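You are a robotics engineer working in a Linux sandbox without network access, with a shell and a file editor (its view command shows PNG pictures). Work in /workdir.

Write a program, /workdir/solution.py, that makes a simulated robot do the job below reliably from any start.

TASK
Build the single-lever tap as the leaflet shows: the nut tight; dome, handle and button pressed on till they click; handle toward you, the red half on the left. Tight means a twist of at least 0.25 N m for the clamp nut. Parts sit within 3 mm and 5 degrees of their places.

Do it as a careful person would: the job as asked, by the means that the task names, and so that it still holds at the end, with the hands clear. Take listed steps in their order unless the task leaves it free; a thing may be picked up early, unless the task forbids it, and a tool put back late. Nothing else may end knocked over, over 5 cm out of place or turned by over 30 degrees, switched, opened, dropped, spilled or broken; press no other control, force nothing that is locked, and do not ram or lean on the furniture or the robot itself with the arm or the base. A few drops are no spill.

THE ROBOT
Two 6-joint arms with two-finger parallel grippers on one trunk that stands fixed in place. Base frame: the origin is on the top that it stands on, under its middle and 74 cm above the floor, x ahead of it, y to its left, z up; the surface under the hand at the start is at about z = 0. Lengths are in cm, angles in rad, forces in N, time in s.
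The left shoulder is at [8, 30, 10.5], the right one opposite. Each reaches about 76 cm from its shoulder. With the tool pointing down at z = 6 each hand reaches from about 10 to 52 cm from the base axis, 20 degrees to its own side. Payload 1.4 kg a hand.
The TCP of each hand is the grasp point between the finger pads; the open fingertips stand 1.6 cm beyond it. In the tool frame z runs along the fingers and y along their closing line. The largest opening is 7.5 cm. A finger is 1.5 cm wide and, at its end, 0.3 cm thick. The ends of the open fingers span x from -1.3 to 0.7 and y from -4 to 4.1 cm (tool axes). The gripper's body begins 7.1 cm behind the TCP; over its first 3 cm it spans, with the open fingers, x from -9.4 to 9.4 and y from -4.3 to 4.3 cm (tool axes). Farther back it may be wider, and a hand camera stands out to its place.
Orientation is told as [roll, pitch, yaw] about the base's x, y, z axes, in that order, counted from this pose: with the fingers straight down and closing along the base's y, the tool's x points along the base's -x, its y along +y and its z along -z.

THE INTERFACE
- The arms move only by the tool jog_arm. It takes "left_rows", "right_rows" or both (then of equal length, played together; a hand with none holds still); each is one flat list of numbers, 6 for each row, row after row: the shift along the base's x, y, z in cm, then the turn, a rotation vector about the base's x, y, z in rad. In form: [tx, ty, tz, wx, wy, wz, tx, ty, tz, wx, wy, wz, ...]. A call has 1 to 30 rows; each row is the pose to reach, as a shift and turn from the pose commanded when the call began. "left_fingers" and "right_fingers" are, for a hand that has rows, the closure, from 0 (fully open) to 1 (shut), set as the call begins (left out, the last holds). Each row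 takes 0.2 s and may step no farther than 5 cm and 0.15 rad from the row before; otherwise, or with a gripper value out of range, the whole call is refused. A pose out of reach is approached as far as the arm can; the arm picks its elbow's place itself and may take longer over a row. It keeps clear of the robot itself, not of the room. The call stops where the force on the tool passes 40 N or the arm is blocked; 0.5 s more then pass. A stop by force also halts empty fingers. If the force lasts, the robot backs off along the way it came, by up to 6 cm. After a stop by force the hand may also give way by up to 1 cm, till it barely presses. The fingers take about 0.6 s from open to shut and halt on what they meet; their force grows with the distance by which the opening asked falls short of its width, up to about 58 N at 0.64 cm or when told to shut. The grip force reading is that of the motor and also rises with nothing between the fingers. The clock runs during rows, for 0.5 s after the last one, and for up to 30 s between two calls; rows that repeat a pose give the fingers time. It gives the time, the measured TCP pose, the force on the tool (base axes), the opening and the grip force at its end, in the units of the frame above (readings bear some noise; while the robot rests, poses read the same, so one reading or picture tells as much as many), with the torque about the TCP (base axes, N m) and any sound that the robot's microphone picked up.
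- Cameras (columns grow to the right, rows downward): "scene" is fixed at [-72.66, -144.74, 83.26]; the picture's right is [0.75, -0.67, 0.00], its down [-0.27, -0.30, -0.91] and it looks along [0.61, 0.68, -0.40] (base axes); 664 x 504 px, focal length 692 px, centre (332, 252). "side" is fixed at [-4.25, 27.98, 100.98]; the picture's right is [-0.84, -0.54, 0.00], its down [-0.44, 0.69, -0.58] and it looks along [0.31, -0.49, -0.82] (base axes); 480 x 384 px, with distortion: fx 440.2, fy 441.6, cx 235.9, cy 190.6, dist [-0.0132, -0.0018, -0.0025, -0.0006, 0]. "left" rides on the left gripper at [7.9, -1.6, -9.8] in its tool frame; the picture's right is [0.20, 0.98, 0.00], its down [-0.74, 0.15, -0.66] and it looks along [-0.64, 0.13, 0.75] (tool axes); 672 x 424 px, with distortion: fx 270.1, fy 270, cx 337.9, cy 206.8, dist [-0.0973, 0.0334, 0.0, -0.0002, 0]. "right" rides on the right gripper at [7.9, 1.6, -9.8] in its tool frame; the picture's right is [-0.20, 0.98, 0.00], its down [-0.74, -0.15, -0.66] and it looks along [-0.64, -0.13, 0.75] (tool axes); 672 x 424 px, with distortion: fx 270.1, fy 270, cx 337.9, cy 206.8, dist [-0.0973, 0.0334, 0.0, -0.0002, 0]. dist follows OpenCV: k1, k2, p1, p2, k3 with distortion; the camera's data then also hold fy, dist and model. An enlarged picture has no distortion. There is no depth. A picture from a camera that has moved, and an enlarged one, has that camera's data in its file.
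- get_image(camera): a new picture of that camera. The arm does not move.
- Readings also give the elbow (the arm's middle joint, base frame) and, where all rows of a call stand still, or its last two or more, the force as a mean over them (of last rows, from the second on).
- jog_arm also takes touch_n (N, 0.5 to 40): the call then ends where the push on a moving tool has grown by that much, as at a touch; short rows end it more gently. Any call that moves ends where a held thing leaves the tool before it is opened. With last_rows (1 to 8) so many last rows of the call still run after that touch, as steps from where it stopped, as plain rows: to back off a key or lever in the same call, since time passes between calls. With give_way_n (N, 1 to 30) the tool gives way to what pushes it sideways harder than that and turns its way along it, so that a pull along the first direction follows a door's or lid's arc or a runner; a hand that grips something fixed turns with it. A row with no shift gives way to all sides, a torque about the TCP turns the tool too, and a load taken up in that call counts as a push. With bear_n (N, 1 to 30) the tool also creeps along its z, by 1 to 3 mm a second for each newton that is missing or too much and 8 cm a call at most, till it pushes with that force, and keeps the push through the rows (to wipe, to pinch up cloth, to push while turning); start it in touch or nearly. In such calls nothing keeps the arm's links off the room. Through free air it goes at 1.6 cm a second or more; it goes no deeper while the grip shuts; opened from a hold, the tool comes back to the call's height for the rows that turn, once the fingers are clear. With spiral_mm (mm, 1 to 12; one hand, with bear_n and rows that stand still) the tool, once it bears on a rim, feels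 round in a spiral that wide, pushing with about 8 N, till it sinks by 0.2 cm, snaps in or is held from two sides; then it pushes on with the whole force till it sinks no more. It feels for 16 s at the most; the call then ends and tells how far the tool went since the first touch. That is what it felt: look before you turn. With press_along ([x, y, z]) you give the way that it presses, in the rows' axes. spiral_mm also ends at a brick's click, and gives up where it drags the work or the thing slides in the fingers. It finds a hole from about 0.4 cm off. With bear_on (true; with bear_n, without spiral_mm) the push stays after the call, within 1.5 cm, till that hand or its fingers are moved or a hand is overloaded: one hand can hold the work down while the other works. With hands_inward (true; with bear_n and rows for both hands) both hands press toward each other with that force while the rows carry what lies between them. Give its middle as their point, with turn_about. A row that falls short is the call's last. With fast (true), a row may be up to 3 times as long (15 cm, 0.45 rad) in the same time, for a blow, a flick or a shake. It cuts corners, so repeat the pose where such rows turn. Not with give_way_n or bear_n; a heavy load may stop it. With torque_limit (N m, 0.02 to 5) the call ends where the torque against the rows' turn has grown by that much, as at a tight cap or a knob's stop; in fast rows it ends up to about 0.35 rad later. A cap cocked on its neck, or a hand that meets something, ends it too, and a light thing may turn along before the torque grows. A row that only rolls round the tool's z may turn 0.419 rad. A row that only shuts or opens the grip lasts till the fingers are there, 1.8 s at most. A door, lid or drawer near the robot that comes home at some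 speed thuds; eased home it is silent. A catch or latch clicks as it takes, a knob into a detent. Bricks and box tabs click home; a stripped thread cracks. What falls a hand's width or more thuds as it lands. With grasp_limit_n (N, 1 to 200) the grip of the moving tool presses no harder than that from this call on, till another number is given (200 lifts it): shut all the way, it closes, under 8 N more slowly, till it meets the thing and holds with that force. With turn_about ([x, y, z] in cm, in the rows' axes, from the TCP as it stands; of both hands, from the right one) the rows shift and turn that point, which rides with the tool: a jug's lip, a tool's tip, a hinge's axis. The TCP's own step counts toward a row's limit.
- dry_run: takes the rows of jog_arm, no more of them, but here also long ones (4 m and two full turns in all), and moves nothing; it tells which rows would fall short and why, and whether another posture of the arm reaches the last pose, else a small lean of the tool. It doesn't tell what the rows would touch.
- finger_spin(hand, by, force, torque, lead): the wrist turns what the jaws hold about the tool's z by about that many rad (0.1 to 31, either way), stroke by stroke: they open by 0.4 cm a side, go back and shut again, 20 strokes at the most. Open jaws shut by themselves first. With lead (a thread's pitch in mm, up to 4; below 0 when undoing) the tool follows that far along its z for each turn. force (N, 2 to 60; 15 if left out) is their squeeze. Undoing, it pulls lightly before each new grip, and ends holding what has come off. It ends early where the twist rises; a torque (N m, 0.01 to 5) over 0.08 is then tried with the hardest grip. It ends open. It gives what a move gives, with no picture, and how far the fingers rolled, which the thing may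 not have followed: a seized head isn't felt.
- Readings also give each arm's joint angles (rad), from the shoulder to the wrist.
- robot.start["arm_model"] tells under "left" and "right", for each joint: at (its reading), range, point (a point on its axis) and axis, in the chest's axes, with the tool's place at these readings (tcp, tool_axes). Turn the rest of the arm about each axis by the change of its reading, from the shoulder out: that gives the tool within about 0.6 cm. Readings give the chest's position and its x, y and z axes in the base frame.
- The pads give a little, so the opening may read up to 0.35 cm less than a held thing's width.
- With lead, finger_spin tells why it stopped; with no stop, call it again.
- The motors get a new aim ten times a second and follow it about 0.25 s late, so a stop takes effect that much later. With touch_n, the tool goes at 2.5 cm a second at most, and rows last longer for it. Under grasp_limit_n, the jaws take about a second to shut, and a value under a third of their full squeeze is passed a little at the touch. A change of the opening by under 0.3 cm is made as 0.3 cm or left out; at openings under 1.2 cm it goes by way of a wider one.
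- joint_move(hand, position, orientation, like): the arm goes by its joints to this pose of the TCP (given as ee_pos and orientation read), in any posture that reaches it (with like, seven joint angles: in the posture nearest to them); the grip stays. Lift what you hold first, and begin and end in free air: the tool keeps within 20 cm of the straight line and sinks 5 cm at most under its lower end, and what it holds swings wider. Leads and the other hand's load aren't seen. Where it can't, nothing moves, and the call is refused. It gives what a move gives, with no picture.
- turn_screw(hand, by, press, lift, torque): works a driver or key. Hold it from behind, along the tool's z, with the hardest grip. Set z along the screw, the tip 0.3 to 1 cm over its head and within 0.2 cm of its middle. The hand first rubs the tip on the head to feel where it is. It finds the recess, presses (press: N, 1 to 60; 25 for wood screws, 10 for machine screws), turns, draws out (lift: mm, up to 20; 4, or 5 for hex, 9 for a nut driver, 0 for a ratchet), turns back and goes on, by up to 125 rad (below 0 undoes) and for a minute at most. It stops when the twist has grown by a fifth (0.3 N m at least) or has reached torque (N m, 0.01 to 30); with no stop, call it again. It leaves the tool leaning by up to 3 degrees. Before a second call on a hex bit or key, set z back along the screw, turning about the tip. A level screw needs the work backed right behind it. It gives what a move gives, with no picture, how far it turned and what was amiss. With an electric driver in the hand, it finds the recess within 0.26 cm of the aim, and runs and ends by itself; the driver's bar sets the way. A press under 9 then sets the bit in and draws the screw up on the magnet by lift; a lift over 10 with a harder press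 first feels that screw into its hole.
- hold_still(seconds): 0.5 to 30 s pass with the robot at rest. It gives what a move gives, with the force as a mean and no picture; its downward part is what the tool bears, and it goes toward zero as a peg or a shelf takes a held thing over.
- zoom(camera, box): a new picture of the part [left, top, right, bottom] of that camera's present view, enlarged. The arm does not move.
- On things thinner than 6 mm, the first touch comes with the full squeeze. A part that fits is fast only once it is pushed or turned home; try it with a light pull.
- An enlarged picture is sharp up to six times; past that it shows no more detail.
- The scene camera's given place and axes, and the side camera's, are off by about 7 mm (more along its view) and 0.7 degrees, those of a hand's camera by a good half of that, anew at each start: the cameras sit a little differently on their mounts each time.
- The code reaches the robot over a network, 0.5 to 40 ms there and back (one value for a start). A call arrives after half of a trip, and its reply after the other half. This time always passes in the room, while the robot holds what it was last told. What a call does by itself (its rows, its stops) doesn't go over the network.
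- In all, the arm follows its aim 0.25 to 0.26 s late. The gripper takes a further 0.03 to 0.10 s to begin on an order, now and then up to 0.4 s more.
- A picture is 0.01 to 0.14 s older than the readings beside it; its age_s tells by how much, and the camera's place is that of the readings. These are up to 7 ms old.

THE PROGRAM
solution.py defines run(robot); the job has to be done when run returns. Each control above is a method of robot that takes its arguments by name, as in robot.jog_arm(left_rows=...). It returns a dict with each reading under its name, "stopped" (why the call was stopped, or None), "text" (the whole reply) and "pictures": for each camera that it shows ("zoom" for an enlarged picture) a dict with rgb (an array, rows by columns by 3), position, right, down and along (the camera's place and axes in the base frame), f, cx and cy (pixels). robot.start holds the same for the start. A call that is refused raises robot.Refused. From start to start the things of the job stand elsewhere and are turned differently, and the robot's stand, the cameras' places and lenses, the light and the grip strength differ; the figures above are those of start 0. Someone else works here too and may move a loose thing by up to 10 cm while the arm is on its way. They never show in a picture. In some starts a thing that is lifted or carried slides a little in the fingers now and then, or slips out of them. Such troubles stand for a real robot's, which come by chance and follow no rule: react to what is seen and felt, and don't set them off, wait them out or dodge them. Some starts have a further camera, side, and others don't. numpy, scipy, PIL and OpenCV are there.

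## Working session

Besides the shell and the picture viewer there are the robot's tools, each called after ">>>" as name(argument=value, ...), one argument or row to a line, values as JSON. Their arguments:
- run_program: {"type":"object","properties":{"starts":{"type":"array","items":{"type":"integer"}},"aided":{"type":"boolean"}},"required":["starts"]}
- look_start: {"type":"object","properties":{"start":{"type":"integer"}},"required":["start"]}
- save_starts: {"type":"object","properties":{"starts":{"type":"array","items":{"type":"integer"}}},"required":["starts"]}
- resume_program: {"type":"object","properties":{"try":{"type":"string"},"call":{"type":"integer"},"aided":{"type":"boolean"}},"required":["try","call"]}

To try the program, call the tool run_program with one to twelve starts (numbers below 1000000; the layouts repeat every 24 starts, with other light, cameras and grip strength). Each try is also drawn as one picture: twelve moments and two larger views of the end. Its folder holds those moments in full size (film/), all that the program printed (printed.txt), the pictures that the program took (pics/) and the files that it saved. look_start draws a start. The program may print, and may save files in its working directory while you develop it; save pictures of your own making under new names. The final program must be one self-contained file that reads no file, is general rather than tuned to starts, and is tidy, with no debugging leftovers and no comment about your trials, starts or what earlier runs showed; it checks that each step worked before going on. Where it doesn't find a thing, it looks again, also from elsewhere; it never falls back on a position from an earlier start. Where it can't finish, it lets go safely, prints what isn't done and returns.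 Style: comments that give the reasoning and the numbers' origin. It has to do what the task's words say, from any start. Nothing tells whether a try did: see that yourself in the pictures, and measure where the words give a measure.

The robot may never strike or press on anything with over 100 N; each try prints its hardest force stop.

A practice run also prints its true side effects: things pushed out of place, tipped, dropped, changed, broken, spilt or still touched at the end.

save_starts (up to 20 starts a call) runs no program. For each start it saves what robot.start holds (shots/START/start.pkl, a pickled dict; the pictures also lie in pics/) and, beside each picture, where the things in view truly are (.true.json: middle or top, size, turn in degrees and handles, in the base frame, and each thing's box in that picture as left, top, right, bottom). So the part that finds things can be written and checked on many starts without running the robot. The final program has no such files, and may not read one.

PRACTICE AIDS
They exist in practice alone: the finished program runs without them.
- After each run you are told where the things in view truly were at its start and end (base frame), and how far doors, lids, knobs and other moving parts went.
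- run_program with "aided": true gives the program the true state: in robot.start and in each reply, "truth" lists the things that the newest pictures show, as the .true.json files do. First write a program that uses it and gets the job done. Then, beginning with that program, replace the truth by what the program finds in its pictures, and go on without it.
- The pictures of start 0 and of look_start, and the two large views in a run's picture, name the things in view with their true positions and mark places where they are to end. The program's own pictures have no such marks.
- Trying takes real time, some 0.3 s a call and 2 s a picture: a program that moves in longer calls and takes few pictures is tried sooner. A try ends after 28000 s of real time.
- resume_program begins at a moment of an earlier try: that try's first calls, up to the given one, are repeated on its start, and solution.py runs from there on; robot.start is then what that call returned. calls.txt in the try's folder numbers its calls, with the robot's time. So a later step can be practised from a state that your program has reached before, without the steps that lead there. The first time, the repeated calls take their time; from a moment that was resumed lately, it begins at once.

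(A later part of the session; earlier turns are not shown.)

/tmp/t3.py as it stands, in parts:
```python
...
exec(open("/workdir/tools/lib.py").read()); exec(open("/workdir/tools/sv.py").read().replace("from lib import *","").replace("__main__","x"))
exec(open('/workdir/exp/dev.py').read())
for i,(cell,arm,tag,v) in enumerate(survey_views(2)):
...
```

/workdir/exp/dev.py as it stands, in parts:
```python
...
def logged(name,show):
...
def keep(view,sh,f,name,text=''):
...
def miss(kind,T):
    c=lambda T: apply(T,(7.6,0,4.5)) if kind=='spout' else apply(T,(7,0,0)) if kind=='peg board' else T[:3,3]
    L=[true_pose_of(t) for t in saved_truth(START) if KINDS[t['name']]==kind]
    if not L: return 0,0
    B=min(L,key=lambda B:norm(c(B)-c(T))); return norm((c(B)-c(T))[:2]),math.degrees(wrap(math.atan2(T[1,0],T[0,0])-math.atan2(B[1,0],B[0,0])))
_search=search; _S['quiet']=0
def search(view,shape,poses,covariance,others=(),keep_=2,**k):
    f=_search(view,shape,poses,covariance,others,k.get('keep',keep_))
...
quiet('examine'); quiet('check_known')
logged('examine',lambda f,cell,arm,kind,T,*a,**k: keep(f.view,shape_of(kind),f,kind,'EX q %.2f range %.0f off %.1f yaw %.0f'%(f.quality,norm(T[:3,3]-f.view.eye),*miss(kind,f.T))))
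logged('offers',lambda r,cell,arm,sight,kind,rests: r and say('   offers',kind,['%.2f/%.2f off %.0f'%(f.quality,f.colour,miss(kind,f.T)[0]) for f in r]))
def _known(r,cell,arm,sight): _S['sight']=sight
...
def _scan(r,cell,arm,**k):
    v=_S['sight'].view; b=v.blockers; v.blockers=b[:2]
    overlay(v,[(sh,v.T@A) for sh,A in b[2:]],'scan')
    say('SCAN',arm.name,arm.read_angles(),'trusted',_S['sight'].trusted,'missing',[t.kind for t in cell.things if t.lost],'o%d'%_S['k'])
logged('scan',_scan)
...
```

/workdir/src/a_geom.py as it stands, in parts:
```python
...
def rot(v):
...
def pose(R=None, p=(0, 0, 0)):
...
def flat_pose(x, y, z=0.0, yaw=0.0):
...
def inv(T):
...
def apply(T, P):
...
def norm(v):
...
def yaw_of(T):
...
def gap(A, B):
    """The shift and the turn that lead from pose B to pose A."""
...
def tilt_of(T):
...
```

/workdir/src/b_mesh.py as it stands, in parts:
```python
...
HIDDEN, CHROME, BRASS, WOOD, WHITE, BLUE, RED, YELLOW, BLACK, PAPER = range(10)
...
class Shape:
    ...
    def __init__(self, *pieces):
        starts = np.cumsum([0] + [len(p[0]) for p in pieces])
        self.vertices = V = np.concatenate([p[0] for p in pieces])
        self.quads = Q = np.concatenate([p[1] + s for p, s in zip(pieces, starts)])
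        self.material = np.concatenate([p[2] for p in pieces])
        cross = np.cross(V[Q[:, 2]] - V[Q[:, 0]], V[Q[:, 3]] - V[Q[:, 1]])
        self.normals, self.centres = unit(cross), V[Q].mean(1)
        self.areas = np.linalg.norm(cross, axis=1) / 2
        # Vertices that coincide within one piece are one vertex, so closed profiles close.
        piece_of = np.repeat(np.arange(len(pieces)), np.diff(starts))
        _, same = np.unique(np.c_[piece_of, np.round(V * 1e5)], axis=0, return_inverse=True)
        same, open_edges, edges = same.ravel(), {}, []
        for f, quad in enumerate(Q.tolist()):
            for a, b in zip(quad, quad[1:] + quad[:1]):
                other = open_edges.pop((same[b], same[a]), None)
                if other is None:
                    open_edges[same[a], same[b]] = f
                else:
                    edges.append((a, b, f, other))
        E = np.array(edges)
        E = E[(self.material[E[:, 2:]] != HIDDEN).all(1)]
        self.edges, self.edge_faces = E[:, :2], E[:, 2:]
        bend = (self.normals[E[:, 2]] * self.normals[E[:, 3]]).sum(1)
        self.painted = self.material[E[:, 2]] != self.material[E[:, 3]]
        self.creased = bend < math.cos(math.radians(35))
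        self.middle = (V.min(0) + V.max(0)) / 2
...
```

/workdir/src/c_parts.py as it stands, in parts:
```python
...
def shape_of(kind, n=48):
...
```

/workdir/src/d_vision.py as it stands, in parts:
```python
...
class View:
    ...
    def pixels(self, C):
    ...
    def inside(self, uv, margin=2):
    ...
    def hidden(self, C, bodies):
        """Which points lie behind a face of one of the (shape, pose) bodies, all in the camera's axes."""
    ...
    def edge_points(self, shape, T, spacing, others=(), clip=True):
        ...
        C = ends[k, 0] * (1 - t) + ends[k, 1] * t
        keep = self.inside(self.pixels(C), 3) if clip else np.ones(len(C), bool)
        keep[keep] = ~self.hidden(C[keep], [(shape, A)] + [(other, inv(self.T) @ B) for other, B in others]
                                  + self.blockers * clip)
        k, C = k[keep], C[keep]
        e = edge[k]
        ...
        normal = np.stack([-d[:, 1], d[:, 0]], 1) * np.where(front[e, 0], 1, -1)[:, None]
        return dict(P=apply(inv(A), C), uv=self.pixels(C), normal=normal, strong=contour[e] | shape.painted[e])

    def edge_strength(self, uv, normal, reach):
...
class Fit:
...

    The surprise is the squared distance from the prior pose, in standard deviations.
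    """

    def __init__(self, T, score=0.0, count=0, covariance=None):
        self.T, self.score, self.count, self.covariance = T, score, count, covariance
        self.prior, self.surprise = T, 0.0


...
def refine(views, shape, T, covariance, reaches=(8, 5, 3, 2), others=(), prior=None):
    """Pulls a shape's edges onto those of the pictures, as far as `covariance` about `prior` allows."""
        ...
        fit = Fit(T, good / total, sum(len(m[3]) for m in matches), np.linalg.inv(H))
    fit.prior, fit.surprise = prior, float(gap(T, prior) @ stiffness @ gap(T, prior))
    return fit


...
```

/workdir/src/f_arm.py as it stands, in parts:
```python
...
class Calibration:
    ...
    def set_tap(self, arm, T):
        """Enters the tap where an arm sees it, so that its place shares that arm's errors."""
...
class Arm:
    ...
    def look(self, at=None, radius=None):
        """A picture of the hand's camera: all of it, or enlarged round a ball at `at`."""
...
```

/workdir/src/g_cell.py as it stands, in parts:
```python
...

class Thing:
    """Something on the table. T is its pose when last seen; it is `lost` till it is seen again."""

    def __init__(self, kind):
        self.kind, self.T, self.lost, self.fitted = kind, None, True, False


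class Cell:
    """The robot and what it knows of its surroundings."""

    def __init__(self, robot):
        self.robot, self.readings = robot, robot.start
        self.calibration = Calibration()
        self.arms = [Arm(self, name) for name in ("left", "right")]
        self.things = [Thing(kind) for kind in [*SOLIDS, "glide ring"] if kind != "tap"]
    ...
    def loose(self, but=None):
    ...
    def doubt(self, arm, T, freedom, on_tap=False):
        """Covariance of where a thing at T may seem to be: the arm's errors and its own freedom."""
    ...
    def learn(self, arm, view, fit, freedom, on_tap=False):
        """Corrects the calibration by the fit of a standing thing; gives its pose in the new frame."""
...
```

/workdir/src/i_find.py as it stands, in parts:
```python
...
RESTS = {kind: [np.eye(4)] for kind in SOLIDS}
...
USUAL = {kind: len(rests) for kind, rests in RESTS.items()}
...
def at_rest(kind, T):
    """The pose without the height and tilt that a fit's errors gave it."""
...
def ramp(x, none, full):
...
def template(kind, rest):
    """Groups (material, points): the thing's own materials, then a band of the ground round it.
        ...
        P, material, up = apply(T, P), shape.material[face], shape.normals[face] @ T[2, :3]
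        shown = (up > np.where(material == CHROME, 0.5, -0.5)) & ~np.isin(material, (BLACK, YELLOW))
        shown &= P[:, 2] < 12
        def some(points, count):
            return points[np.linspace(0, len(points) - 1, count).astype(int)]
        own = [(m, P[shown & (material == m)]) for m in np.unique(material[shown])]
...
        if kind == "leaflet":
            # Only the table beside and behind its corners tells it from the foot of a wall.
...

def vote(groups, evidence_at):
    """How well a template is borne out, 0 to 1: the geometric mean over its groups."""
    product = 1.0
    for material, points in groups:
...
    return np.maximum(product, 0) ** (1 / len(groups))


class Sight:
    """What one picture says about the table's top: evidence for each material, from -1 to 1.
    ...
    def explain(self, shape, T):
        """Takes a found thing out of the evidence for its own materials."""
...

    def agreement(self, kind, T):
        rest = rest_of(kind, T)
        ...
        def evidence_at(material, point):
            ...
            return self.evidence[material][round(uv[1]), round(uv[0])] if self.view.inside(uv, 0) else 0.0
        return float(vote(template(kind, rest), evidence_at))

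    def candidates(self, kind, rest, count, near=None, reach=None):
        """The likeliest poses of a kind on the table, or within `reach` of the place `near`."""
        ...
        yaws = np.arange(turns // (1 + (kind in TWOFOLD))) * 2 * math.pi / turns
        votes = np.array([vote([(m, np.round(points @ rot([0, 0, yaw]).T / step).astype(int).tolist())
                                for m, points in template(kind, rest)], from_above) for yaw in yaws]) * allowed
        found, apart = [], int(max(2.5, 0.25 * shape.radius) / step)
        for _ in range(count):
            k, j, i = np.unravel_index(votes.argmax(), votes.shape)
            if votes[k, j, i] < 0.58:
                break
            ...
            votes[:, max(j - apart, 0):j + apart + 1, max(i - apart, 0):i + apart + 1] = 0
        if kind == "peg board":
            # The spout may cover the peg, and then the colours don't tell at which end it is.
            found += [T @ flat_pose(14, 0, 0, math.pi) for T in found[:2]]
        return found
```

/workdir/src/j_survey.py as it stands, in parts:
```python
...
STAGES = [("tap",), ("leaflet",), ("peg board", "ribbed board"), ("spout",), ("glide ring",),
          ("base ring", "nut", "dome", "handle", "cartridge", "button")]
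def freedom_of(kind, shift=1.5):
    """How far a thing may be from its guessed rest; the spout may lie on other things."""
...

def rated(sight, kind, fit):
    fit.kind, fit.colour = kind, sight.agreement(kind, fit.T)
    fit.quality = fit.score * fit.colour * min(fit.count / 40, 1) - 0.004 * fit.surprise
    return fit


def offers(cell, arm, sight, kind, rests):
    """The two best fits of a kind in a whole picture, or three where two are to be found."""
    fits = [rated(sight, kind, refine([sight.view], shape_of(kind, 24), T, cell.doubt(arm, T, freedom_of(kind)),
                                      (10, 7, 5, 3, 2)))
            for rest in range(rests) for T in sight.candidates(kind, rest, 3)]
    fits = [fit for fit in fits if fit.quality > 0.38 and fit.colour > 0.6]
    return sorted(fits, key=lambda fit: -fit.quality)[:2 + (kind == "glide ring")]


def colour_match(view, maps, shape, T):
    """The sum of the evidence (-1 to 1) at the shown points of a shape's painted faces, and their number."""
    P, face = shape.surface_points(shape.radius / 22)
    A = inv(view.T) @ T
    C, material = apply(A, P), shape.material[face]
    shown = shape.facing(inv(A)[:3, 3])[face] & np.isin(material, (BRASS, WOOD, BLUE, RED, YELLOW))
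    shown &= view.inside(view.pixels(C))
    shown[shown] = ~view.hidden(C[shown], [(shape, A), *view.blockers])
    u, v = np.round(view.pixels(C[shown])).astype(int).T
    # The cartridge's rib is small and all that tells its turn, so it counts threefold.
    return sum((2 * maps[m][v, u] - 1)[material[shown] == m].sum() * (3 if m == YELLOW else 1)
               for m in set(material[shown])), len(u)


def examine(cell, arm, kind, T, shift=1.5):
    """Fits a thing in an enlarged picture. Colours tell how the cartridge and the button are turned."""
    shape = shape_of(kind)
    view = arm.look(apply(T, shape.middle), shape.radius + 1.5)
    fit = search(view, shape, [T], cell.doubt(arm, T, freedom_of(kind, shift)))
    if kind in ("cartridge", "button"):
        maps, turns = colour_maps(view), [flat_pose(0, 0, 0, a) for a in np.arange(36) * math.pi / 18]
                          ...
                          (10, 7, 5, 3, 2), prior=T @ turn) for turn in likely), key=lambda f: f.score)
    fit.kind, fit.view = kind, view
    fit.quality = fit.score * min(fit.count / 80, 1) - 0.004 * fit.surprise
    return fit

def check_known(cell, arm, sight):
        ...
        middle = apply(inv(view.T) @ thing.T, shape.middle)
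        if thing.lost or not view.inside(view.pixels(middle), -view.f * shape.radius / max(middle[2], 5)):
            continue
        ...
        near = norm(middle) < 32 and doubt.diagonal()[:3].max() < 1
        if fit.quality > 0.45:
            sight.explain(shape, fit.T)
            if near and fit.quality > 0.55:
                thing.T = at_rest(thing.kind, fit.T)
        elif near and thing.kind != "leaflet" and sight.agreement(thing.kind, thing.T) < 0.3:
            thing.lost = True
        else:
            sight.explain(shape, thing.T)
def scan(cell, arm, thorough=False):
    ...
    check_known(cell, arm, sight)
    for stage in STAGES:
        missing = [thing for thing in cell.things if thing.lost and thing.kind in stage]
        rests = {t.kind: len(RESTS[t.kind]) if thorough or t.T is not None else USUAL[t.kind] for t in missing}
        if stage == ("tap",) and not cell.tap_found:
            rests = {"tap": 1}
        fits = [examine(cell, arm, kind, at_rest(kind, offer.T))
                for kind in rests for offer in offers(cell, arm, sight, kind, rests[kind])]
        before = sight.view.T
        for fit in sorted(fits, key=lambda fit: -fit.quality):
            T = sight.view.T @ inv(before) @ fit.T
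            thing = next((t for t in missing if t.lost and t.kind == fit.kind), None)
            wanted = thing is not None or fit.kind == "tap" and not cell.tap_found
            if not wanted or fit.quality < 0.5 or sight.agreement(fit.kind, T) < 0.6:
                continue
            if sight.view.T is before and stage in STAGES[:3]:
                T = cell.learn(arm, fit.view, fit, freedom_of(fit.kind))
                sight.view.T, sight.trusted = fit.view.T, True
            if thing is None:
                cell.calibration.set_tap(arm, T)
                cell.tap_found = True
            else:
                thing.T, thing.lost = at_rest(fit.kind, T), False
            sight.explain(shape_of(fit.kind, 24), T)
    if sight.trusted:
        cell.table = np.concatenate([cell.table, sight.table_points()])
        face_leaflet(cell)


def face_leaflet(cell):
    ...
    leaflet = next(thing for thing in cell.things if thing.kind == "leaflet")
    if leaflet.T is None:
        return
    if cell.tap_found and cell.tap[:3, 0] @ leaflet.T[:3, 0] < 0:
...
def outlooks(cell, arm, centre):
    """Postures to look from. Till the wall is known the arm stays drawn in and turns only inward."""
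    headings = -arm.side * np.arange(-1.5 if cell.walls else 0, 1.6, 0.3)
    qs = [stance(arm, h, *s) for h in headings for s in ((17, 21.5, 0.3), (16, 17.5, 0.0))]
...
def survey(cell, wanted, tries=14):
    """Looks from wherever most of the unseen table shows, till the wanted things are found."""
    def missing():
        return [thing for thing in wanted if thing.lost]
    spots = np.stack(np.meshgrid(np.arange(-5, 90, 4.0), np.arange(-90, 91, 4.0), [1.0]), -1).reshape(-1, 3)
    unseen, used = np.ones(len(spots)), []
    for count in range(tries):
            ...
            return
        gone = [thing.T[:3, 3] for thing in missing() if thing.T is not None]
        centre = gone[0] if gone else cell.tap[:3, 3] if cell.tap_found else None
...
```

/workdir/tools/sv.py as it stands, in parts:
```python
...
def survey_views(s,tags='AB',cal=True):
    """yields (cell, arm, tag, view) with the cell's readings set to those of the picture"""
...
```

View /tmp/m.png

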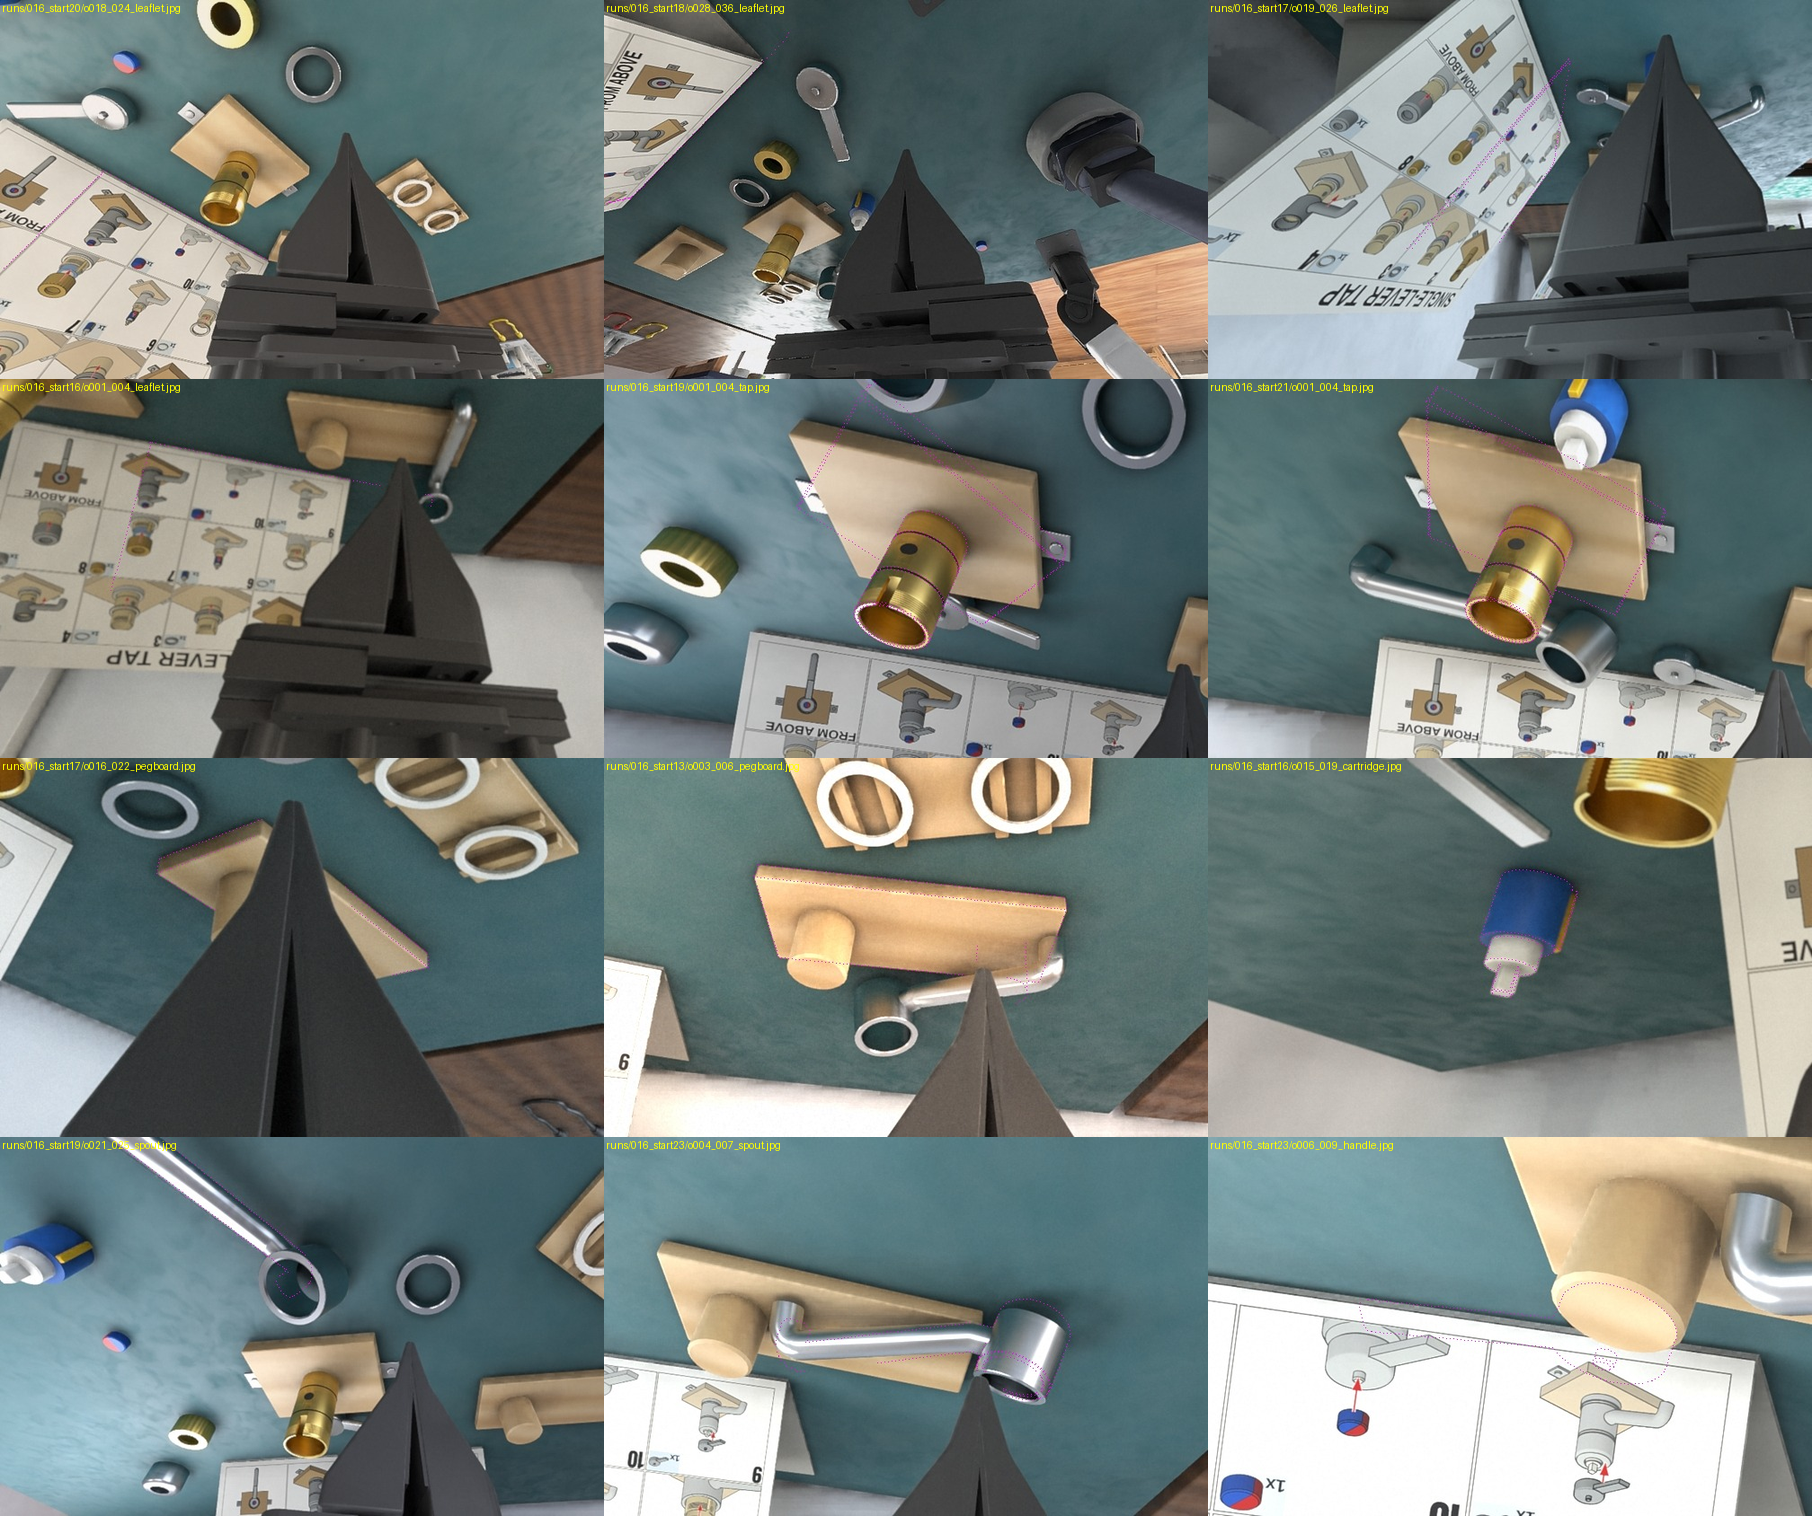

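```bash
cd /workdir && python - <<'EOF'
s=open('src/b_mesh.py').read()
s=s.replace("        self.material = np.concatenate([p[2] for p in pieces])\n","        self.material = np.concatenate([p[2] for p in pieces])\n        self.main_faces = len(pieces[0][2])\n")
open('src/b_mesh.py','w').write(s)

s=open('src/d_vision.py').read()
a=s.index("        keep = self.inside(self.pixels(C), 3)"); b=s.index("        k, C = k[keep]")
s=s[:a]+'''        keep = ~self.hidden(C, [(shape, A)] + [(other, inv(self.T) @ B) for other, B in others])
        whole = max(keep.sum(), 1)
        if clip:
            keep &= self.inside(self.pixels(C), 3)
            keep[keep] = ~self.hidden(C[keep], self.blockers)
'''+s[b:]
s=s.replace("normal=normal, strong=contour[e] | shape.painted[e])","normal=normal,\n                    strong=contour[e] | shape.painted[e], share=len(C) / whole)")
s=s.replace("        self.prior, self.surprise = T, 0.0\n","        self.prior, self.surprise, self.share = T, 0.0, 0.0\n")
s=s.replace("    The surprise is the squared distance from the prior pose, in standard deviations.\n","    The surprise is the squared distance from the prior pose, in standard deviations; the share\n    tells how much of the shape is in the picture and not hidden.\n")
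s=s.replace("    fit.prior, fit.surprise = prior, float(gap(T, prior) @ stiffness @ gap(T, prior))\n","    fit.prior, fit.surprise = prior, float(gap(T, prior) @ stiffness @ gap(T, prior))\n    fit.share = matches[0][1][\"share\"]\n")
open('src/d_vision.py','w').write(s)

s=open('src/g_cell.py').read()
a=s.index('class Thing:'); b=s.index('class Cell:')
s=s[:a]+'''class Thing:
    """Something on the table. T is its pose when last seen, and `quality` how well that is borne out."""
    # Right fits in enlarged pictures score about 0.7 to 0.95, wrong ones up to 0.6.
    SURE = 0.68

    def __init__(self, kind):
        self.kind, self.T, self.quality, self.fitted = kind, None, 0.0, False

    @property
    def sure(self):
        return self.quality >= self.SURE


'''+s[b:]
open('src/g_cell.py','w').write(s)

s=open('src/i_find.py').read()
s=s.replace("shown = (up > np.where(material == CHROME, 0.5, -0.5))","shown = (up > np.where(np.isin(material, (CHROME, WOOD)), 0.5, -0.5))")
s=s.replace('''        own = [(m, P[shown & (material == m)]) for m in np.unique(material[shown])]
        groups = [(m, some(points, 40 // len(own))[:, None]) for m, points in own]
''','''        # A lever, a tube or a peg is a group of its own, so that it can't be missing unnoticed.
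        key = 2 * material + (face >= shape.main_faces)
        keys = np.unique(key[shown])
        groups = [(k // 2, some(P[shown & (key == k)], 40 // len(keys))[:, None]) for k in keys]
''')
s=s.replace('''    """How well a template is borne out, 0 to 1: the geometric mean over its groups."""
    product = 1.0
    for material, points in groups:
        total = sum(functools.reduce(np.maximum, [evidence_at(material, p) for p in pair]) for pair in points)
        product = product * (0.5 + total * (0.5 / len(points)))
    return np.maximum(product, 0) ** (1 / len(groups))
''','''    """How well a template is borne out, 0 to 1; what is hidden gives 0.5. Its worst group counts most."""
    means = np.array([sum(functools.reduce(np.maximum, [evidence_at(material, p) for p in pair]) for pair in points)
                      / len(points) for material, points in groups])
    shares = np.maximum(0.5 + 0.5 * means, 0)
    return np.sqrt(shares.mean(0) * shares.min(0))
''')
a=s.index('        if kind == "peg board":\n            # The spout'); b=s.index('        return found',a)
s=s[:a]+s[b:]
s=s.replace("votes[k, j, i] < 0.58","votes[k, j, i] < 0.55")
open('src/i_find.py','w').write(s)

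s=open('src/j_survey.py').read()
a=s.index('def rated('); b=s.index('def colour_match')
s=s[:a]+'''def rated(sight, kind, fit):
    """Gives a fit its quality, from its edges, its colours and how much of the thing shows."""
    # Wood before wood and chrome that mirrors the table leave some edges faint even in a right fit.
    edges = fit.score / {"ribbed board": 0.8, "dome": 0.92, "spout": 0.92}.get(kind, 1) * min(fit.count / 40, 1)
    fit.kind, fit.colour = kind, sight.agreement(kind, fit.T)
    shown = min(fit.share / (0.3 if kind == "leaflet" else 0.75), 1)
    fit.quality = edges * shown * ramp(fit.colour, 0.3, 0.75) - 0.004 * fit.surprise
    return fit


def variants(kind, T):
    """Poses near T from which a fit would not get to each other by itself."""
    if kind == "tap":
        return [T @ flat_pose(0, 0, 0, a) for a in np.arange(12) * math.pi / 12]
    if kind == "spout":
        return [T @ pose(rot([0, pitch, yaw])) for pitch in (0, -0.1, 0.1) for yaw in (0, -0.1, 0.1)]
    return [T]


def offers(cell, arm, sight, kind, rests):
    """The two best fits of a kind in a whole picture, or three where two are to be found."""
    fits = [rated(sight, kind, refine([sight.view], shape_of(kind, 24), T, cell.doubt(arm, T, freedom_of(kind)),
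                                      (10, 7, 5, 3, 2)))
            for rest in range(rests) for T in sight.candidates(kind, rest, 3)]
    fits = [fit for fit in fits if fit.quality > 0.42]
    return sorted(fits, key=lambda fit: -fit.quality)[:2 + (kind == "glide ring")]


'''+s[b:]
s=s.replace("    fit = search(view, shape, [T], cell.doubt(arm, T, freedom_of(kind, shift)))\n","    fit = search(view, shape, variants(kind, T), cell.doubt(arm, T, freedom_of(kind, shift)), keep=3)\n")
s=s.replace('''    fit.kind, fit.view = kind, view
    fit.quality = fit.score * min(fit.count / 80, 1) - 0.004 * fit.surprise
''','''    fit.view = view
''')
s=s.replace('''    view = arm.look(apply(T, shape.middle), shape.radius + 1.5)
''','''    view = arm.look(apply(T, shape.middle), shape.radius + 1.5)
    view.blockers += [(other, inv(view.T) @ B) for other, B in others]
''').replace("def examine(cell, arm, kind, T, shift=1.5):","def examine(cell, arm, kind, T, others, shift=1.5):")
s=s.replace("if thing.lost or not view.inside","if not thing.sure or not view.inside")
s=s.replace("        if fit.quality > 0.45:\n","        if fit.quality > 0.5:\n").replace("if near and fit.quality > 0.55:","if near and fit.quality > Thing.SURE:")
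s=s.replace("            thing.lost = True\n","            thing.quality = 0.0\n")
a=s.index('    for stage in STAGES:'); b=s.index('    if sight.trusted:')
s=s[:a]+'''    for stage in STAGES:
        missing = [thing for thing in cell.things if not thing.sure and thing.kind in stage]
        rests = {t.kind: len(RESTS[t.kind]) if thorough or t.T is not None and not t.quality else USUAL[t.kind]
                 for t in missing}
        if stage == ("tap",) and not cell.tap_found:
            rests = {"tap": 1}
        before, others = sight.view.T, sight.explained()
        fits = [rated(sight, kind, examine(cell, arm, kind, at_rest(kind, offer.T), others))
                for kind in rests for offer in offers(cell, arm, sight, kind, rests[kind])]
        for fit in sorted(fits, key=lambda fit: -fit.quality):
            T = sight.view.T @ inv(before) @ fit.T
            thing = min((t for t in missing if t.kind == fit.kind), key=lambda t: t.quality, default=None)
            sure = fit.quality >= Thing.SURE
            wanted = fit.quality > 0.5 if thing else fit.kind == "tap" and sure and not cell.tap_found
            if not wanted or sight.agreement(fit.kind, T) < 0.8 * fit.colour:
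                continue
            if sure and sight.view.T is before and stage in STAGES[:3]:
                T = cell.learn(arm, fit.view, fit, freedom_of(fit.kind))
                sight.view.T, sight.trusted = fit.view.T, True
            if thing is None:
                cell.calibration.set_tap(arm, T)
                cell.tap_found = True
            else:
                missing.remove(thing)
                if fit.quality > thing.quality:
                    thing.T, thing.quality = at_rest(fit.kind, T), fit.quality
            sight.explain(shape_of(fit.kind, 24), T)
'''+s[b:]
s=s.replace("    if leaflet.T is None:\n        return","    if not leaflet.sure:\n        return")
s=s.replace("np.arange(-1.5 if cell.walls else 0, 1.6, 0.3)","np.arange(-2.1 if cell.walls else 0, 2.5, 0.3)")
s=s.replace('''    def missing():
        return [thing for thing in wanted if thing.lost]
''','''    def missing():
        # What lies partly under something else never scores well, so the bar sinks as the search goes on.
        return [thing for thing in wanted if thing.quality < max(Thing.SURE - 0.02 * max(len(used) - 3, 0), 0.5)]
''')
s=s.replace("np.arange(-5, 90, 4.0)","np.arange(-18, 90, 4.0)")
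s=s.replace("gone = [thing.T[:3, 3] for thing in missing() if thing.T is not None]","gone = [thing.T[:3, 3] for thing in missing() if thing.T is not None and thing.kind != \"leaflet\"]")
open('src/j_survey.py','w').write(s)
s=open('src/i_find.py').read()
s=s.replace('''    def agreement(self''','''    def explained(self):
        return [(shape, self.view.T @ A) for shape, A in self.view.blockers[2:]]

    def agreement(self''')
open('src/i_find.py','w').write(s)

s=open('exp/dev.py').read()
a=s.index("logged('examine'"); b=s.index("logged('offers'")
s=s[:a]+"logged('rated',lambda f,sight,kind,fit: hasattr(f,'view') and keep(f.view,shape_of(kind),f,kind,'col %.2f share %.2f EX q %.2f range %.0f off %.1f yaw %.0f'%(f.colour,f.share,f.quality,norm(f.T[:3,3]-f.view.eye),*miss(kind,f.T))))\n"+s[b:]
s=s.replace("if t.lost]","if not t.sure]")
s=s.replace("    B=min(L,key=lambda B:norm(c(B)-c(T))); return","    B=min(L,key=lambda B:norm(c(B)-c(T)))\n    if kind=='spout' and abs(B[2,2])<.5: return norm((c(B)-c(T))[:2]),math.degrees(tilt_of(T)-tilt_of(B))\n    return")
open('exp/dev.py','w').write(s)
EOF
python /tmp/t3.py | cut -c1-200
```

```text
0 3.343989610671997 31
1 2.0293540954589844 31
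[2 7s]    offers leaflet ['0.89/0.72 off 1']
[3 7s]    fit leaflet score 0.98 n 107 surprise 0 [-0.79 -0.16 -0.75  0.24  0.97  0.87] col 0.73 share 0.48 EX q 0.94 range 52 off 1.9 yaw -2 o1
[3 7s]    offers peg board ['0.72/0.81 off 2']
[4 7s]    fit peg board score 0.77 n 298 surprise 0 [-0.07 -0.12 -0.03 -0.23  0.06 -5.12] col 0.78 share 1.00 EX q 0.77 range 58 off 2.2 yaw -3 o2
[4 7s]    offers ribbed board ['0.51/0.78 off 5', '0.47/0.83 off 31']
[5 7s]    fit ribbed board score 0.32 n 634 surprise 4 [ 0.9   2.77  0.44  1.04 -0.07  4.3 ] col 0.63 share 0.95 EX q 0.29 range 52 off 2.4 yaw 176 o3
[6 7s]    fit ribbed board score 0.29 n 496 surprise 0 [-0.4  -0.32  0.04  0.25  0.02  0.04] col 0.83 share 1.00 EX q 0.37 range 38 off 31.7 yaw 158 o4
[6 7s]    offers spout ['0.80/0.72 off 3', '0.69/0.73 off 5']
[7 7s]    fit spout score 0.53 n 311 surprise 0 [ 0.1   0.3   0.2  -2.21  0.85 -1.78] col 0.74 share 1.00 EX q 0.56 range 58 off 2.0 yaw -1 o5
[8 7s]    fit spout score 0.45 n 239 surprise 0 [ 0.34  0.27 -0.01  1.4   2.12 -0.98] col 0.56 share 0.93 EX q 0.28 range 59 off 5.3 yaw -14 o6
[8 7s]    offers glide ring ['0.78/0.78 off 2', '0.54/0.63 off 2']
[9 7s]    fit glide ring score 0.60 n 953 surprise 0 [-0.04 -0.03 -0.04 -0.08 -0.05 -1.66] col 0.77 share 1.00 EX q 0.60 range 50 off 1.6 yaw 114 o7
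[10 7s]    fit glide ring score 0.58 n 1116 surprise 0 [ 0.07  0.04 -0.1  -0.09 -0.13  1.02] col 0.64 share 1.00 EX q 0.43 range 56 off 2.0 yaw 116 o8
[10 7s]    offers base ring ['0.52/0.90 off 17']
[11 7s]    fit base ring score 0.40 n 976 surprise 2 [ 0.14 -0.13 -0.3   0.11 -0.28  2.03] col 0.91 share 1.00 EX q 0.40 range 32 off 17.0 yaw -102 o9
[11 7s]    offers cartridge ['0.74/0.85 off 1']
[12 7s]    fit cartridge score 0.55 n 391 surprise 0 [ 0.06 -0.12 -0.1   0.05 -0.1   1.07] col 0.72 share 1.00 EX q 0.52 range 48 off 1.4 yaw -26 o10
[12 7s]    offers nut ['0.90/0.81 off 1']
[13 7s]    fit nut score 0.67 n 478 surprise 0 [ 0.05 -0.04 -0.03 -0.02 -0.04 -0.1 ] col 0.81 share 1.00 EX q 0.67 range 43 off 0.9 yaw 168 o11
[13 7s]    offers dome ['0.63/0.85 off 0', '0.51/0.67 off 43']
[14 7s]    fit dome score 0.41 n 369 surprise 0 [ 0.03  0.01 -0.12 -0.03 -0.06 -1.09] col 0.86 share 0.92 EX q 0.44 range 32 off 0.1 yaw 60 o12
[15 7s]    fit dome score 0.36 n 475 surprise 0 [-0.01  0.15 -0.04 -0.06 -0.09  0.72] col 0.68 share 0.95 EX q 0.33 range 54 off 43.3 yaw 61 o13
[15 7s]    offers handle ['0.44/0.63 off 1']
[16 7s]    fit handle score 0.72 n 192 surprise 1 [ 0.1  -1.   -0.03  0.02  0.04  3.49] col 0.58 share 1.00 EX q 0.45 range 50 off 1.5 yaw -5 o14
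[16 7s]    offers button ['0.66/0.63 off 1']
[17 7s]    fit button score 0.74 n 414 surprise 0 [ 0.03 -0.05 -0.07  0.05 -0.03  1.36] col 0.61 share 1.00 EX q 0.51 range 41 off 0.9 yaw 1 o15
[17 7s] SCAN left [ 0.6  -0.42  1.77  1.48  1.57  0.01] trusted True missing ['base ring', 'glide ring', 'spout', 'cartridge', 'nut', 'dome', 'handle', 'button', 'ribbed board', 'glide ring'] o16
[19 9s]    offers tap ['0.76/0.76 off 0']
[20 9s]    fit tap score 0.75 n 647 surprise 0 [ 0.1  -0.02 -0.14  0.18  0.1   0.86] col 0.73 share 0.98 EX q 0.72 range 38 off 0.0 yaw 0 o17
[20 9s]    offers ribbed board ['0.61/0.65 off 1', '0.59/0.74 off 5']
[21 9s]    fit ribbed board score 0.61 n 466 surprise 0 [-0.32 -0.49 -0.05  0.04  0.14  0.22] col 0.69 share 1.00 EX q 0.66 range 51 off 1.2 yaw 177 o18
[22 9s]    fit ribbed board score 0.41 n 445 surprise 5 [ 1.49  3.04  0.02  0.12 -0.01  0.23] col 0.63 share 1.00 EX q 0.37 range 50 off 1.5 yaw 177 o19
[22 9s]    offers glide ring ['0.83/0.83 off 1', '0.82/0.89 off 1']
[23 9s]    fit glide ring score 0.60 n 610 surprise 0 [ 0.02 -0.    0.02  0.03 -0.06  1.42] col 0.81 share 1.00 EX q 0.60 range 53 off 1.3 yaw 116 o20
[24 9s]    fit glide ring score 0.59 n 620 surprise 0 [-0.1  -0.06  0.02  0.07 -0.05  0.44] col 0.91 share 1.00 EX q 0.59 range 47 off 1.0 yaw 115 o21
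[24 9s]    offers base ring ['0.78/0.89 off 0']
[25 9s]    fit base ring score 0.49 n 982 surprise 0 [-0.02 -0.    0.03  0.07 -0.05  0.34] col 0.88 share 0.97 EX q 0.49 range 31 off 0.1 yaw -106 o22
[25 9s]    offers nut ['0.78/0.84 off 1']
[26 9s]    fit nut score 0.57 n 704 surprise 0 [-0.02 -0.03 -0.01  0.03  0.11 -0.76] col 0.83 share 0.97 EX q 0.57 range 43 off 0.9 yaw 167 o23
[26 9s]    offers handle ['0.87/0.74 off 1']
[27 9s]    fit handle score 0.70 n 171 surprise 0 [ 0.07  0.   -0.02  0.05  0.06  0.15] col 0.73 share 0.88 EX q 0.66 range 49 off 1.0 yaw -4 o24
[27 9s] SCAN left [ 0.   -0.41  1.77  1.48  1.57  0.  ] trusted True missing ['base ring', 'glide ring', 'spout', 'cartridge', 'nut', 'dome', 'handle', 'button', 'ribbed board', 'glide ring'] o25

[(-48, 47), (-43, 48)]
```

```bash
cd /workdir && python - <<'EOF'
s=open('src/j_survey.py').read()
s=s.replace('''            thing = min((t for t in missing if t.kind == fit.kind), key=lambda t: t.quality, default=None)
''','''            same = [t for t in cell.loose() if t.kind == fit.kind and norm(gap(t.T, T)[:3]) < 3.5]
            thing = min((t for t in same or missing if t in missing and t.kind == fit.kind),
                        key=lambda t: t.quality, default=None)
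''')
open('src/j_survey.py','w').write(s)
EOF
cat > /tmp/t4.py <<'EOF'
import sys; sys.path.insert(0,'/workdir/tools')
from sv import *
for s in range(12):
    out=[]
    for i,(cell,arm,tag,v) in enumerate(survey_views(s,'A')):
        S=Sight(v); cs=S.candidates('tap',0,2)
        for T in cs[:1]:
            f=[rated(S,'tap',refine([v],shape_of('tap',24),A,cell.doubt(arm,A,freedom_of('tap')),(10,7,5,3,2))) for A in variants('tap',T)[::2]]
            b=max(f,key=lambda f:f.quality)
            out.append('%d: %.2f/%.2f/%.2f -> %.2f/%.2f/%.2f (%.0f)'%(i,f[0].quality,f[0].score,f[0].colour,b.quality,b.score,b.colour,math.degrees(yaw_of(b.T))%180))
    print(s,' | '.join(out))
EOF
python /tmp/t4.py
```

```text
0 0: 0.55/0.59/0.72 -> 0.55/0.59/0.72 (79) | 4: 0.19/0.52/0.61 -> 0.19/0.46/0.60 (50) | 5: 0.86/0.87/0.75 -> 0.86/0.87/0.75 (1) | 6: 0.30/0.32/0.72 -> 0.30/0.37/0.68 (7) | 7: 0.11/0.27/0.62 -> 0.11/0.27/0.62 (170)
1 0: 0.27/0.35/0.65 -> 0.30/0.36/0.69 (176) | 1: 0.36/0.38/0.73 -> 0.69/0.70/0.74 (1) | 2: 0.03/0.12/0.53 -> 0.07/0.21/0.54 (168) | 5: 0.01/0.03/0.56 -> 0.02/0.10/0.53 (120) | 6: 0.42/0.46/0.72 -> 0.46/0.52/0.73 (88) | 7: 0.12/0.28/0.57 -> 0.14/0.29/0.60 (76)
2 0: 0.42/0.42/0.79 -> 0.42/0.42/0.79 (141) | 1: 0.35/0.39/0.71 -> 0.35/0.39/0.71 (120) | 2: 0.01/0.06/0.51 -> 0.01/0.07/0.50 (166) | 5: 0.50/0.51/0.80 -> 0.58/0.65/0.71 (49) | 6: 0.14/0.30/0.54 -> 0.14/0.30/0.54 (4)
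3 0: 0.29/0.33/0.70 -> 0.29/0.33/0.70 (153) | 1: 0.73/0.77/0.80 -> 0.73/0.77/0.80 (133) | 2: 0.03/0.15/0.55 -> 0.03/0.17/0.51 (15) | 3: 0.01/0.16/0.54 -> 0.02/0.25/0.50 (144) | 4: 0.50/0.51/0.83 -> 0.50/0.51/0.83 (134) | 5: 0.13/0.26/0.52 -> 0.13/0.35/0.53 (180)
4 0: 0.48/0.49/0.81 -> 0.48/0.49/0.81 (135) | 1: 0.38/0.38/0.76 -> 0.38/0.40/0.73 (180) | 2: 0.07/0.37/0.55 -> 0.07/0.37/0.55 (135) | 5: 0.36/0.44/0.67 -> 0.55/0.56/0.77 (45) | 6: 0.12/0.22/0.56 -> 0.12/0.22/0.56 (163)
5 0: 0.30/0.39/0.66 -> 0.31/0.42/0.64 (164) | 1: 0.20/0.80/0.60 -> 0.20/0.80/0.60 (179) | 2: 0.08/0.37/0.54 -> 0.09/0.45/0.50 (178) | 4: 0.02/0.09/0.51 -> 0.02/0.09/0.51 (64) | 5: 0.30/0.33/0.79 -> 0.32/0.34/0.79 (53) | 6: 0.39/0.40/0.75 -> 0.40/0.41/0.78 (55) | 7: 0.31/0.34/0.73 -> 0.36/0.45/0.67 (87)
6 0: 0.78/0.79/0.76 -> 0.78/0.79/0.76 (3) | 1: 0.44/0.46/0.75 -> 0.44/0.46/0.75 (3) | 2: 0.39/0.54/0.63 -> 0.39/0.54/0.63 (4) | 3: 0.03/0.12/0.55 -> 0.03/0.12/0.55 (173) | 6: 0.80/0.96/0.69 -> 0.80/0.96/0.69 (1) | 7: 0.14/0.33/0.50 -> 0.14/0.33/0.50 (180)
7 0: 0.63/0.86/0.66 -> 0.63/0.86/0.66 (49) | 1: 0.07/0.35/0.55 -> 0.07/0.35/0.55 (48) | 2: 0.33/0.38/0.69 -> 0.37/0.38/0.73 (20) | 3: 0.54/0.67/0.68 -> 0.54/0.67/0.68 (45) | 4: 0.34/0.39/0.70 -> 0.34/0.39/0.70 (152)
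8 0: 0.29/0.30/0.85 -> 0.29/0.30/0.85 (165) | 1: 0.35/0.37/0.75 -> 0.35/0.37/0.75 (151) | 2: 0.05/0.42/0.59 -> 0.07/0.43/0.59 (31) | 5: 0.48/0.50/0.74 -> 0.50/0.53/0.72 (67) | 6: 0.12/0.31/0.56 -> 0.21/0.50/0.56 (2)
9 0: 0.93/0.93/0.82 -> 0.93/0.93/0.82 (140) | 1: 0.83/0.83/0.76 -> 0.83/0.83/0.76 (140) | 2: 0.17/0.42/0.64 -> 0.17/0.42/0.64 (136) | 5: 0.51/0.52/0.76 -> 0.56/0.61/0.73 (41) | 6: 0.13/0.28/0.52 -> 0.13/0.28/0.52 (177)
10 0: 0.40/0.49/0.67 -> 0.40/0.49/0.67 (96) | 1: 0.09/0.41/0.51 -> 0.09/0.56/0.52 (90) | 4: 0.05/0.23/0.55 -> 0.08/0.35/0.51 (106) | 5: 0.42/0.45/0.73 -> 0.47/0.47/0.76 (5) | 6: 0.31/0.34/0.73 -> 0.43/0.44/0.76 (177) | 7: 0.49/0.50/0.79 -> 0.49/0.50/0.79 (174)
11 0: 0.49/0.53/0.71 -> 0.49/0.53/0.71 (94) | 1: 0.01/0.03/0.52 -> 0.01/0.04/0.48 (163) | 2: 0.01/0.11/0.54 -> 0.01/0.10/0.50 (121) | 4: 0.04/0.16/0.53 -> 0.05/0.23/0.49 (137) | 5: 0.33/0.34/0.77 -> 0.38/0.39/0.74 (45) | 6: 0.46/0.93/0.58 -> 0.46/0.93/0.58 (178) | 7: 0.84/0.89/0.75 -> 0.84/0.89/0.75 (179)
```

```bash
cd /workdir && python - <<'EOF'
s=open('src/i_find.py').read()
a=s.index('def vote('); b=s.index('class Sight')
s=s[:a]+'''def borne_out(groups, evidence_at):
    """For each group of a template how well the evidence bears it out, 0 to 1; what is hidden gives 0.5."""
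    means = np.array([sum(functools.reduce(np.maximum, [evidence_at(material, p) for p in pair]) for pair in points)
                      / len(points) for material, points in groups])
    return np.maximum(0.5 + 0.5 * means, 0)


'''+s[b:]
s=s.replace("        return float(vote(template(kind, rest), evidence_at))\n","        shares = borne_out(template(kind, rest), evidence_at)\n        return math.sqrt(shares.mean() * shares.min())\n")
a=s.index("        votes = np.array([vote("); b=s.index("        found, apart")
s=s[:a]+'''        groups = template(kind, rest)
        votes = allowed * np.array([
            borne_out([(m, np.round(points @ rot([0, 0, yaw]).T / step).astype(int).tolist()) for m, points in groups],
                      from_above).prod(0) for yaw in yaws]) ** (1 / len(groups))
'''+s[b:]
open('src/i_find.py','w').write(s)
EOF
python /tmp/t4.py
```

```text
0 0: 0.65/0.68/0.74 -> 0.65/0.68/0.74 (88) | 1: 0.00/0.02/0.54 -> 0.01/0.11/0.50 (31) | 2: 0.00/0.06/0.53 -> 0.01/0.11/0.54 (90) | 4: 0.15/0.33/0.59 -> 0.18/0.33/0.62 (14) | 5: 0.41/0.48/0.70 -> 0.41/0.48/0.70 (180) | 6: 0.40/0.42/0.73 -> 0.40/0.42/0.73 (176) | 7: 0.14/0.54/0.56 -> 0.14/0.54/0.56 (1)
1 0: 0.27/0.35/0.65 -> 0.30/0.36/0.69 (176) | 1: 0.33/0.34/0.74 -> 0.42/0.45/0.78 (180) | 2: 0.03/0.12/0.53 -> 0.07/0.21/0.54 (168) | 3: 0.08/0.37/0.49 -> 0.08/0.37/0.49 (72) | 5: 0.01/0.03/0.56 -> 0.02/0.10/0.53 (120) | 6: 0.48/0.72/0.61 -> 0.52/0.81/0.60 (0) | 7: 0.20/0.46/0.59 -> 0.20/0.46/0.59 (89)
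2 0: 0.51/0.51/0.76 -> 0.51/0.51/0.76 (134) | 1: 0.38/0.40/0.76 -> 0.38/0.40/0.76 (133) | 2: 0.01/0.18/0.51 -> 0.04/0.31/0.50 (30) | 3: 0.08/0.36/0.51 -> 0.08/0.42/0.49 (139) | 5: 0.50/0.51/0.80 -> 0.58/0.65/0.71 (49) | 6: 0.14/0.30/0.54 -> 0.14/0.30/0.54 (4)
3 0: 0.29/0.33/0.70 -> 0.29/0.33/0.70 (153) | 1: 0.73/0.77/0.80 -> 0.73/0.77/0.80 (133) | 2: 0.02/0.26/0.54 -> 0.02/0.26/0.54 (42) | 3: 0.01/0.16/0.54 -> 0.02/0.25/0.50 (144) | 4: 0.41/0.42/0.76 -> 0.46/0.47/0.77 (35) | 5: 0.15/0.36/0.53 -> 0.15/0.36/0.53 (178)
4 0: 0.39/0.39/0.76 -> 0.39/0.39/0.76 (149) | 1: 0.38/0.38/0.76 -> 0.38/0.40/0.73 (180) | 2: 0.10/0.25/0.55 -> 0.10/0.25/0.55 (117) | 3: 0.01/0.07/0.49 -> 0.01/0.12/0.44 (8) | 4: 0.01/0.15/0.52 -> 0.01/0.15/0.52 (4) | 5: 0.42/0.52/0.67 -> 0.52/0.52/0.77 (58) | 6: 0.12/0.22/0.56 -> 0.12/0.22/0.56 (163)
5 0: 0.30/0.39/0.66 -> 0.31/0.42/0.64 (164) | 1: 0.12/0.48/0.58 -> 0.12/0.48/0.58 (89) | 2: 0.08/0.37/0.54 -> 0.09/0.45/0.50 (178) | 3: 0.01/0.07/0.49 -> 0.01/0.11/0.49 (156) | 4: 0.02/0.09/0.51 -> 0.02/0.09/0.51 (64) | 5: 0.61/0.92/0.61 -> 0.61/0.92/0.61 (178) | 6: 0.39/0.40/0.75 -> 0.40/0.41/0.78 (55) | 7: 0.60/0.82/0.64 -> 0.60/0.82/0.64 (177)
6 0: 0.34/0.34/0.78 -> 0.52/0.52/0.76 (2) | 1: 0.82/0.89/0.72 -> 0.82/0.89/0.72 (3) | 2: 0.65/0.92/0.63 -> 0.65/0.92/0.63 (3) | 3: 0.03/0.12/0.55 -> 0.03/0.12/0.55 (173) | 5: 0.02/0.13/0.54 -> 0.03/0.22/0.49 (159) | 6: 0.80/0.96/0.69 -> 0.80/0.96/0.69 (1) | 7: 0.17/0.67/0.53 -> 0.17/0.67/0.53 (162)
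7 0: 0.48/0.50/0.78 -> 0.48/0.50/0.78 (42) | 1: 0.04/0.14/0.50 -> 0.06/0.25/0.47 (136) | 2: 0.28/0.29/0.78 -> 0.33/0.38/0.78 (47) | 3: 0.54/0.67/0.68 -> 0.54/0.67/0.68 (45) | 4: 0.34/0.39/0.70 -> 0.34/0.39/0.70 (152)
8 0: 0.29/0.30/0.85 -> 0.29/0.30/0.85 (165) | 1: 0.35/0.37/0.75 -> 0.35/0.37/0.75 (151) | 2: 0.05/0.42/0.59 -> 0.07/0.43/0.59 (31) | 3: -0.00/0.00/0.52 -> 0.00/0.00/0.52 (128) | 5: 0.48/0.50/0.74 -> 0.50/0.53/0.72 (67) | 6: 0.12/0.31/0.56 -> 0.21/0.50/0.56 (2)
9 0: 0.38/0.38/0.79 -> 0.38/0.38/0.79 (156) | 1: 0.83/0.83/0.76 -> 0.83/0.83/0.76 (140) | 2: 0.17/0.42/0.64 -> 0.17/0.42/0.64 (136) | 3: 0.01/0.04/0.51 -> 0.01/0.04/0.51 (82) | 4: 0.01/0.09/0.48 -> 0.01/0.21/0.47 (121) | 5: 0.37/0.41/0.73 -> 0.45/0.49/0.71 (169) | 6: 0.13/0.28/0.52 -> 0.13/0.28/0.52 (177)
10 0: 0.40/0.49/0.67 -> 0.40/0.49/0.67 (96) | 1: 0.06/0.46/0.56 -> 0.09/0.39/0.54 (99) | 2: 0.03/0.28/0.54 -> 0.03/0.28/0.54 (61) | 3: 0.00/0.00/0.54 -> 0.00/0.05/0.49 (150) | 4: 0.07/0.24/0.54 -> 0.07/0.28/0.52 (120) | 5: 0.50/0.50/0.76 -> 0.50/0.50/0.76 (173) | 6: 0.53/0.53/0.76 -> 0.53/0.53/0.76 (172) | 7: 0.49/0.50/0.79 -> 0.49/0.50/0.79 (174)
11 0: 0.49/0.53/0.71 -> 0.49/0.53/0.71 (94) | 1: 0.06/0.33/0.55 -> 0.06/0.48/0.48 (105) | 2: 0.01/0.11/0.54 -> 0.01/0.10/0.50 (121) | 3: 0.00/0.02/0.54 -> 0.00/0.07/0.44 (161) | 4: 0.04/0.16/0.53 -> 0.05/0.23/0.49 (137) | 5: 0.44/0.45/0.75 -> 0.44/0.45/0.75 (178) | 6: 0.46/0.93/0.58 -> 0.46/0.93/0.58 (178) | 7: 0.84/0.89/0.75 -> 0.84/0.89/0.75 (179)
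```

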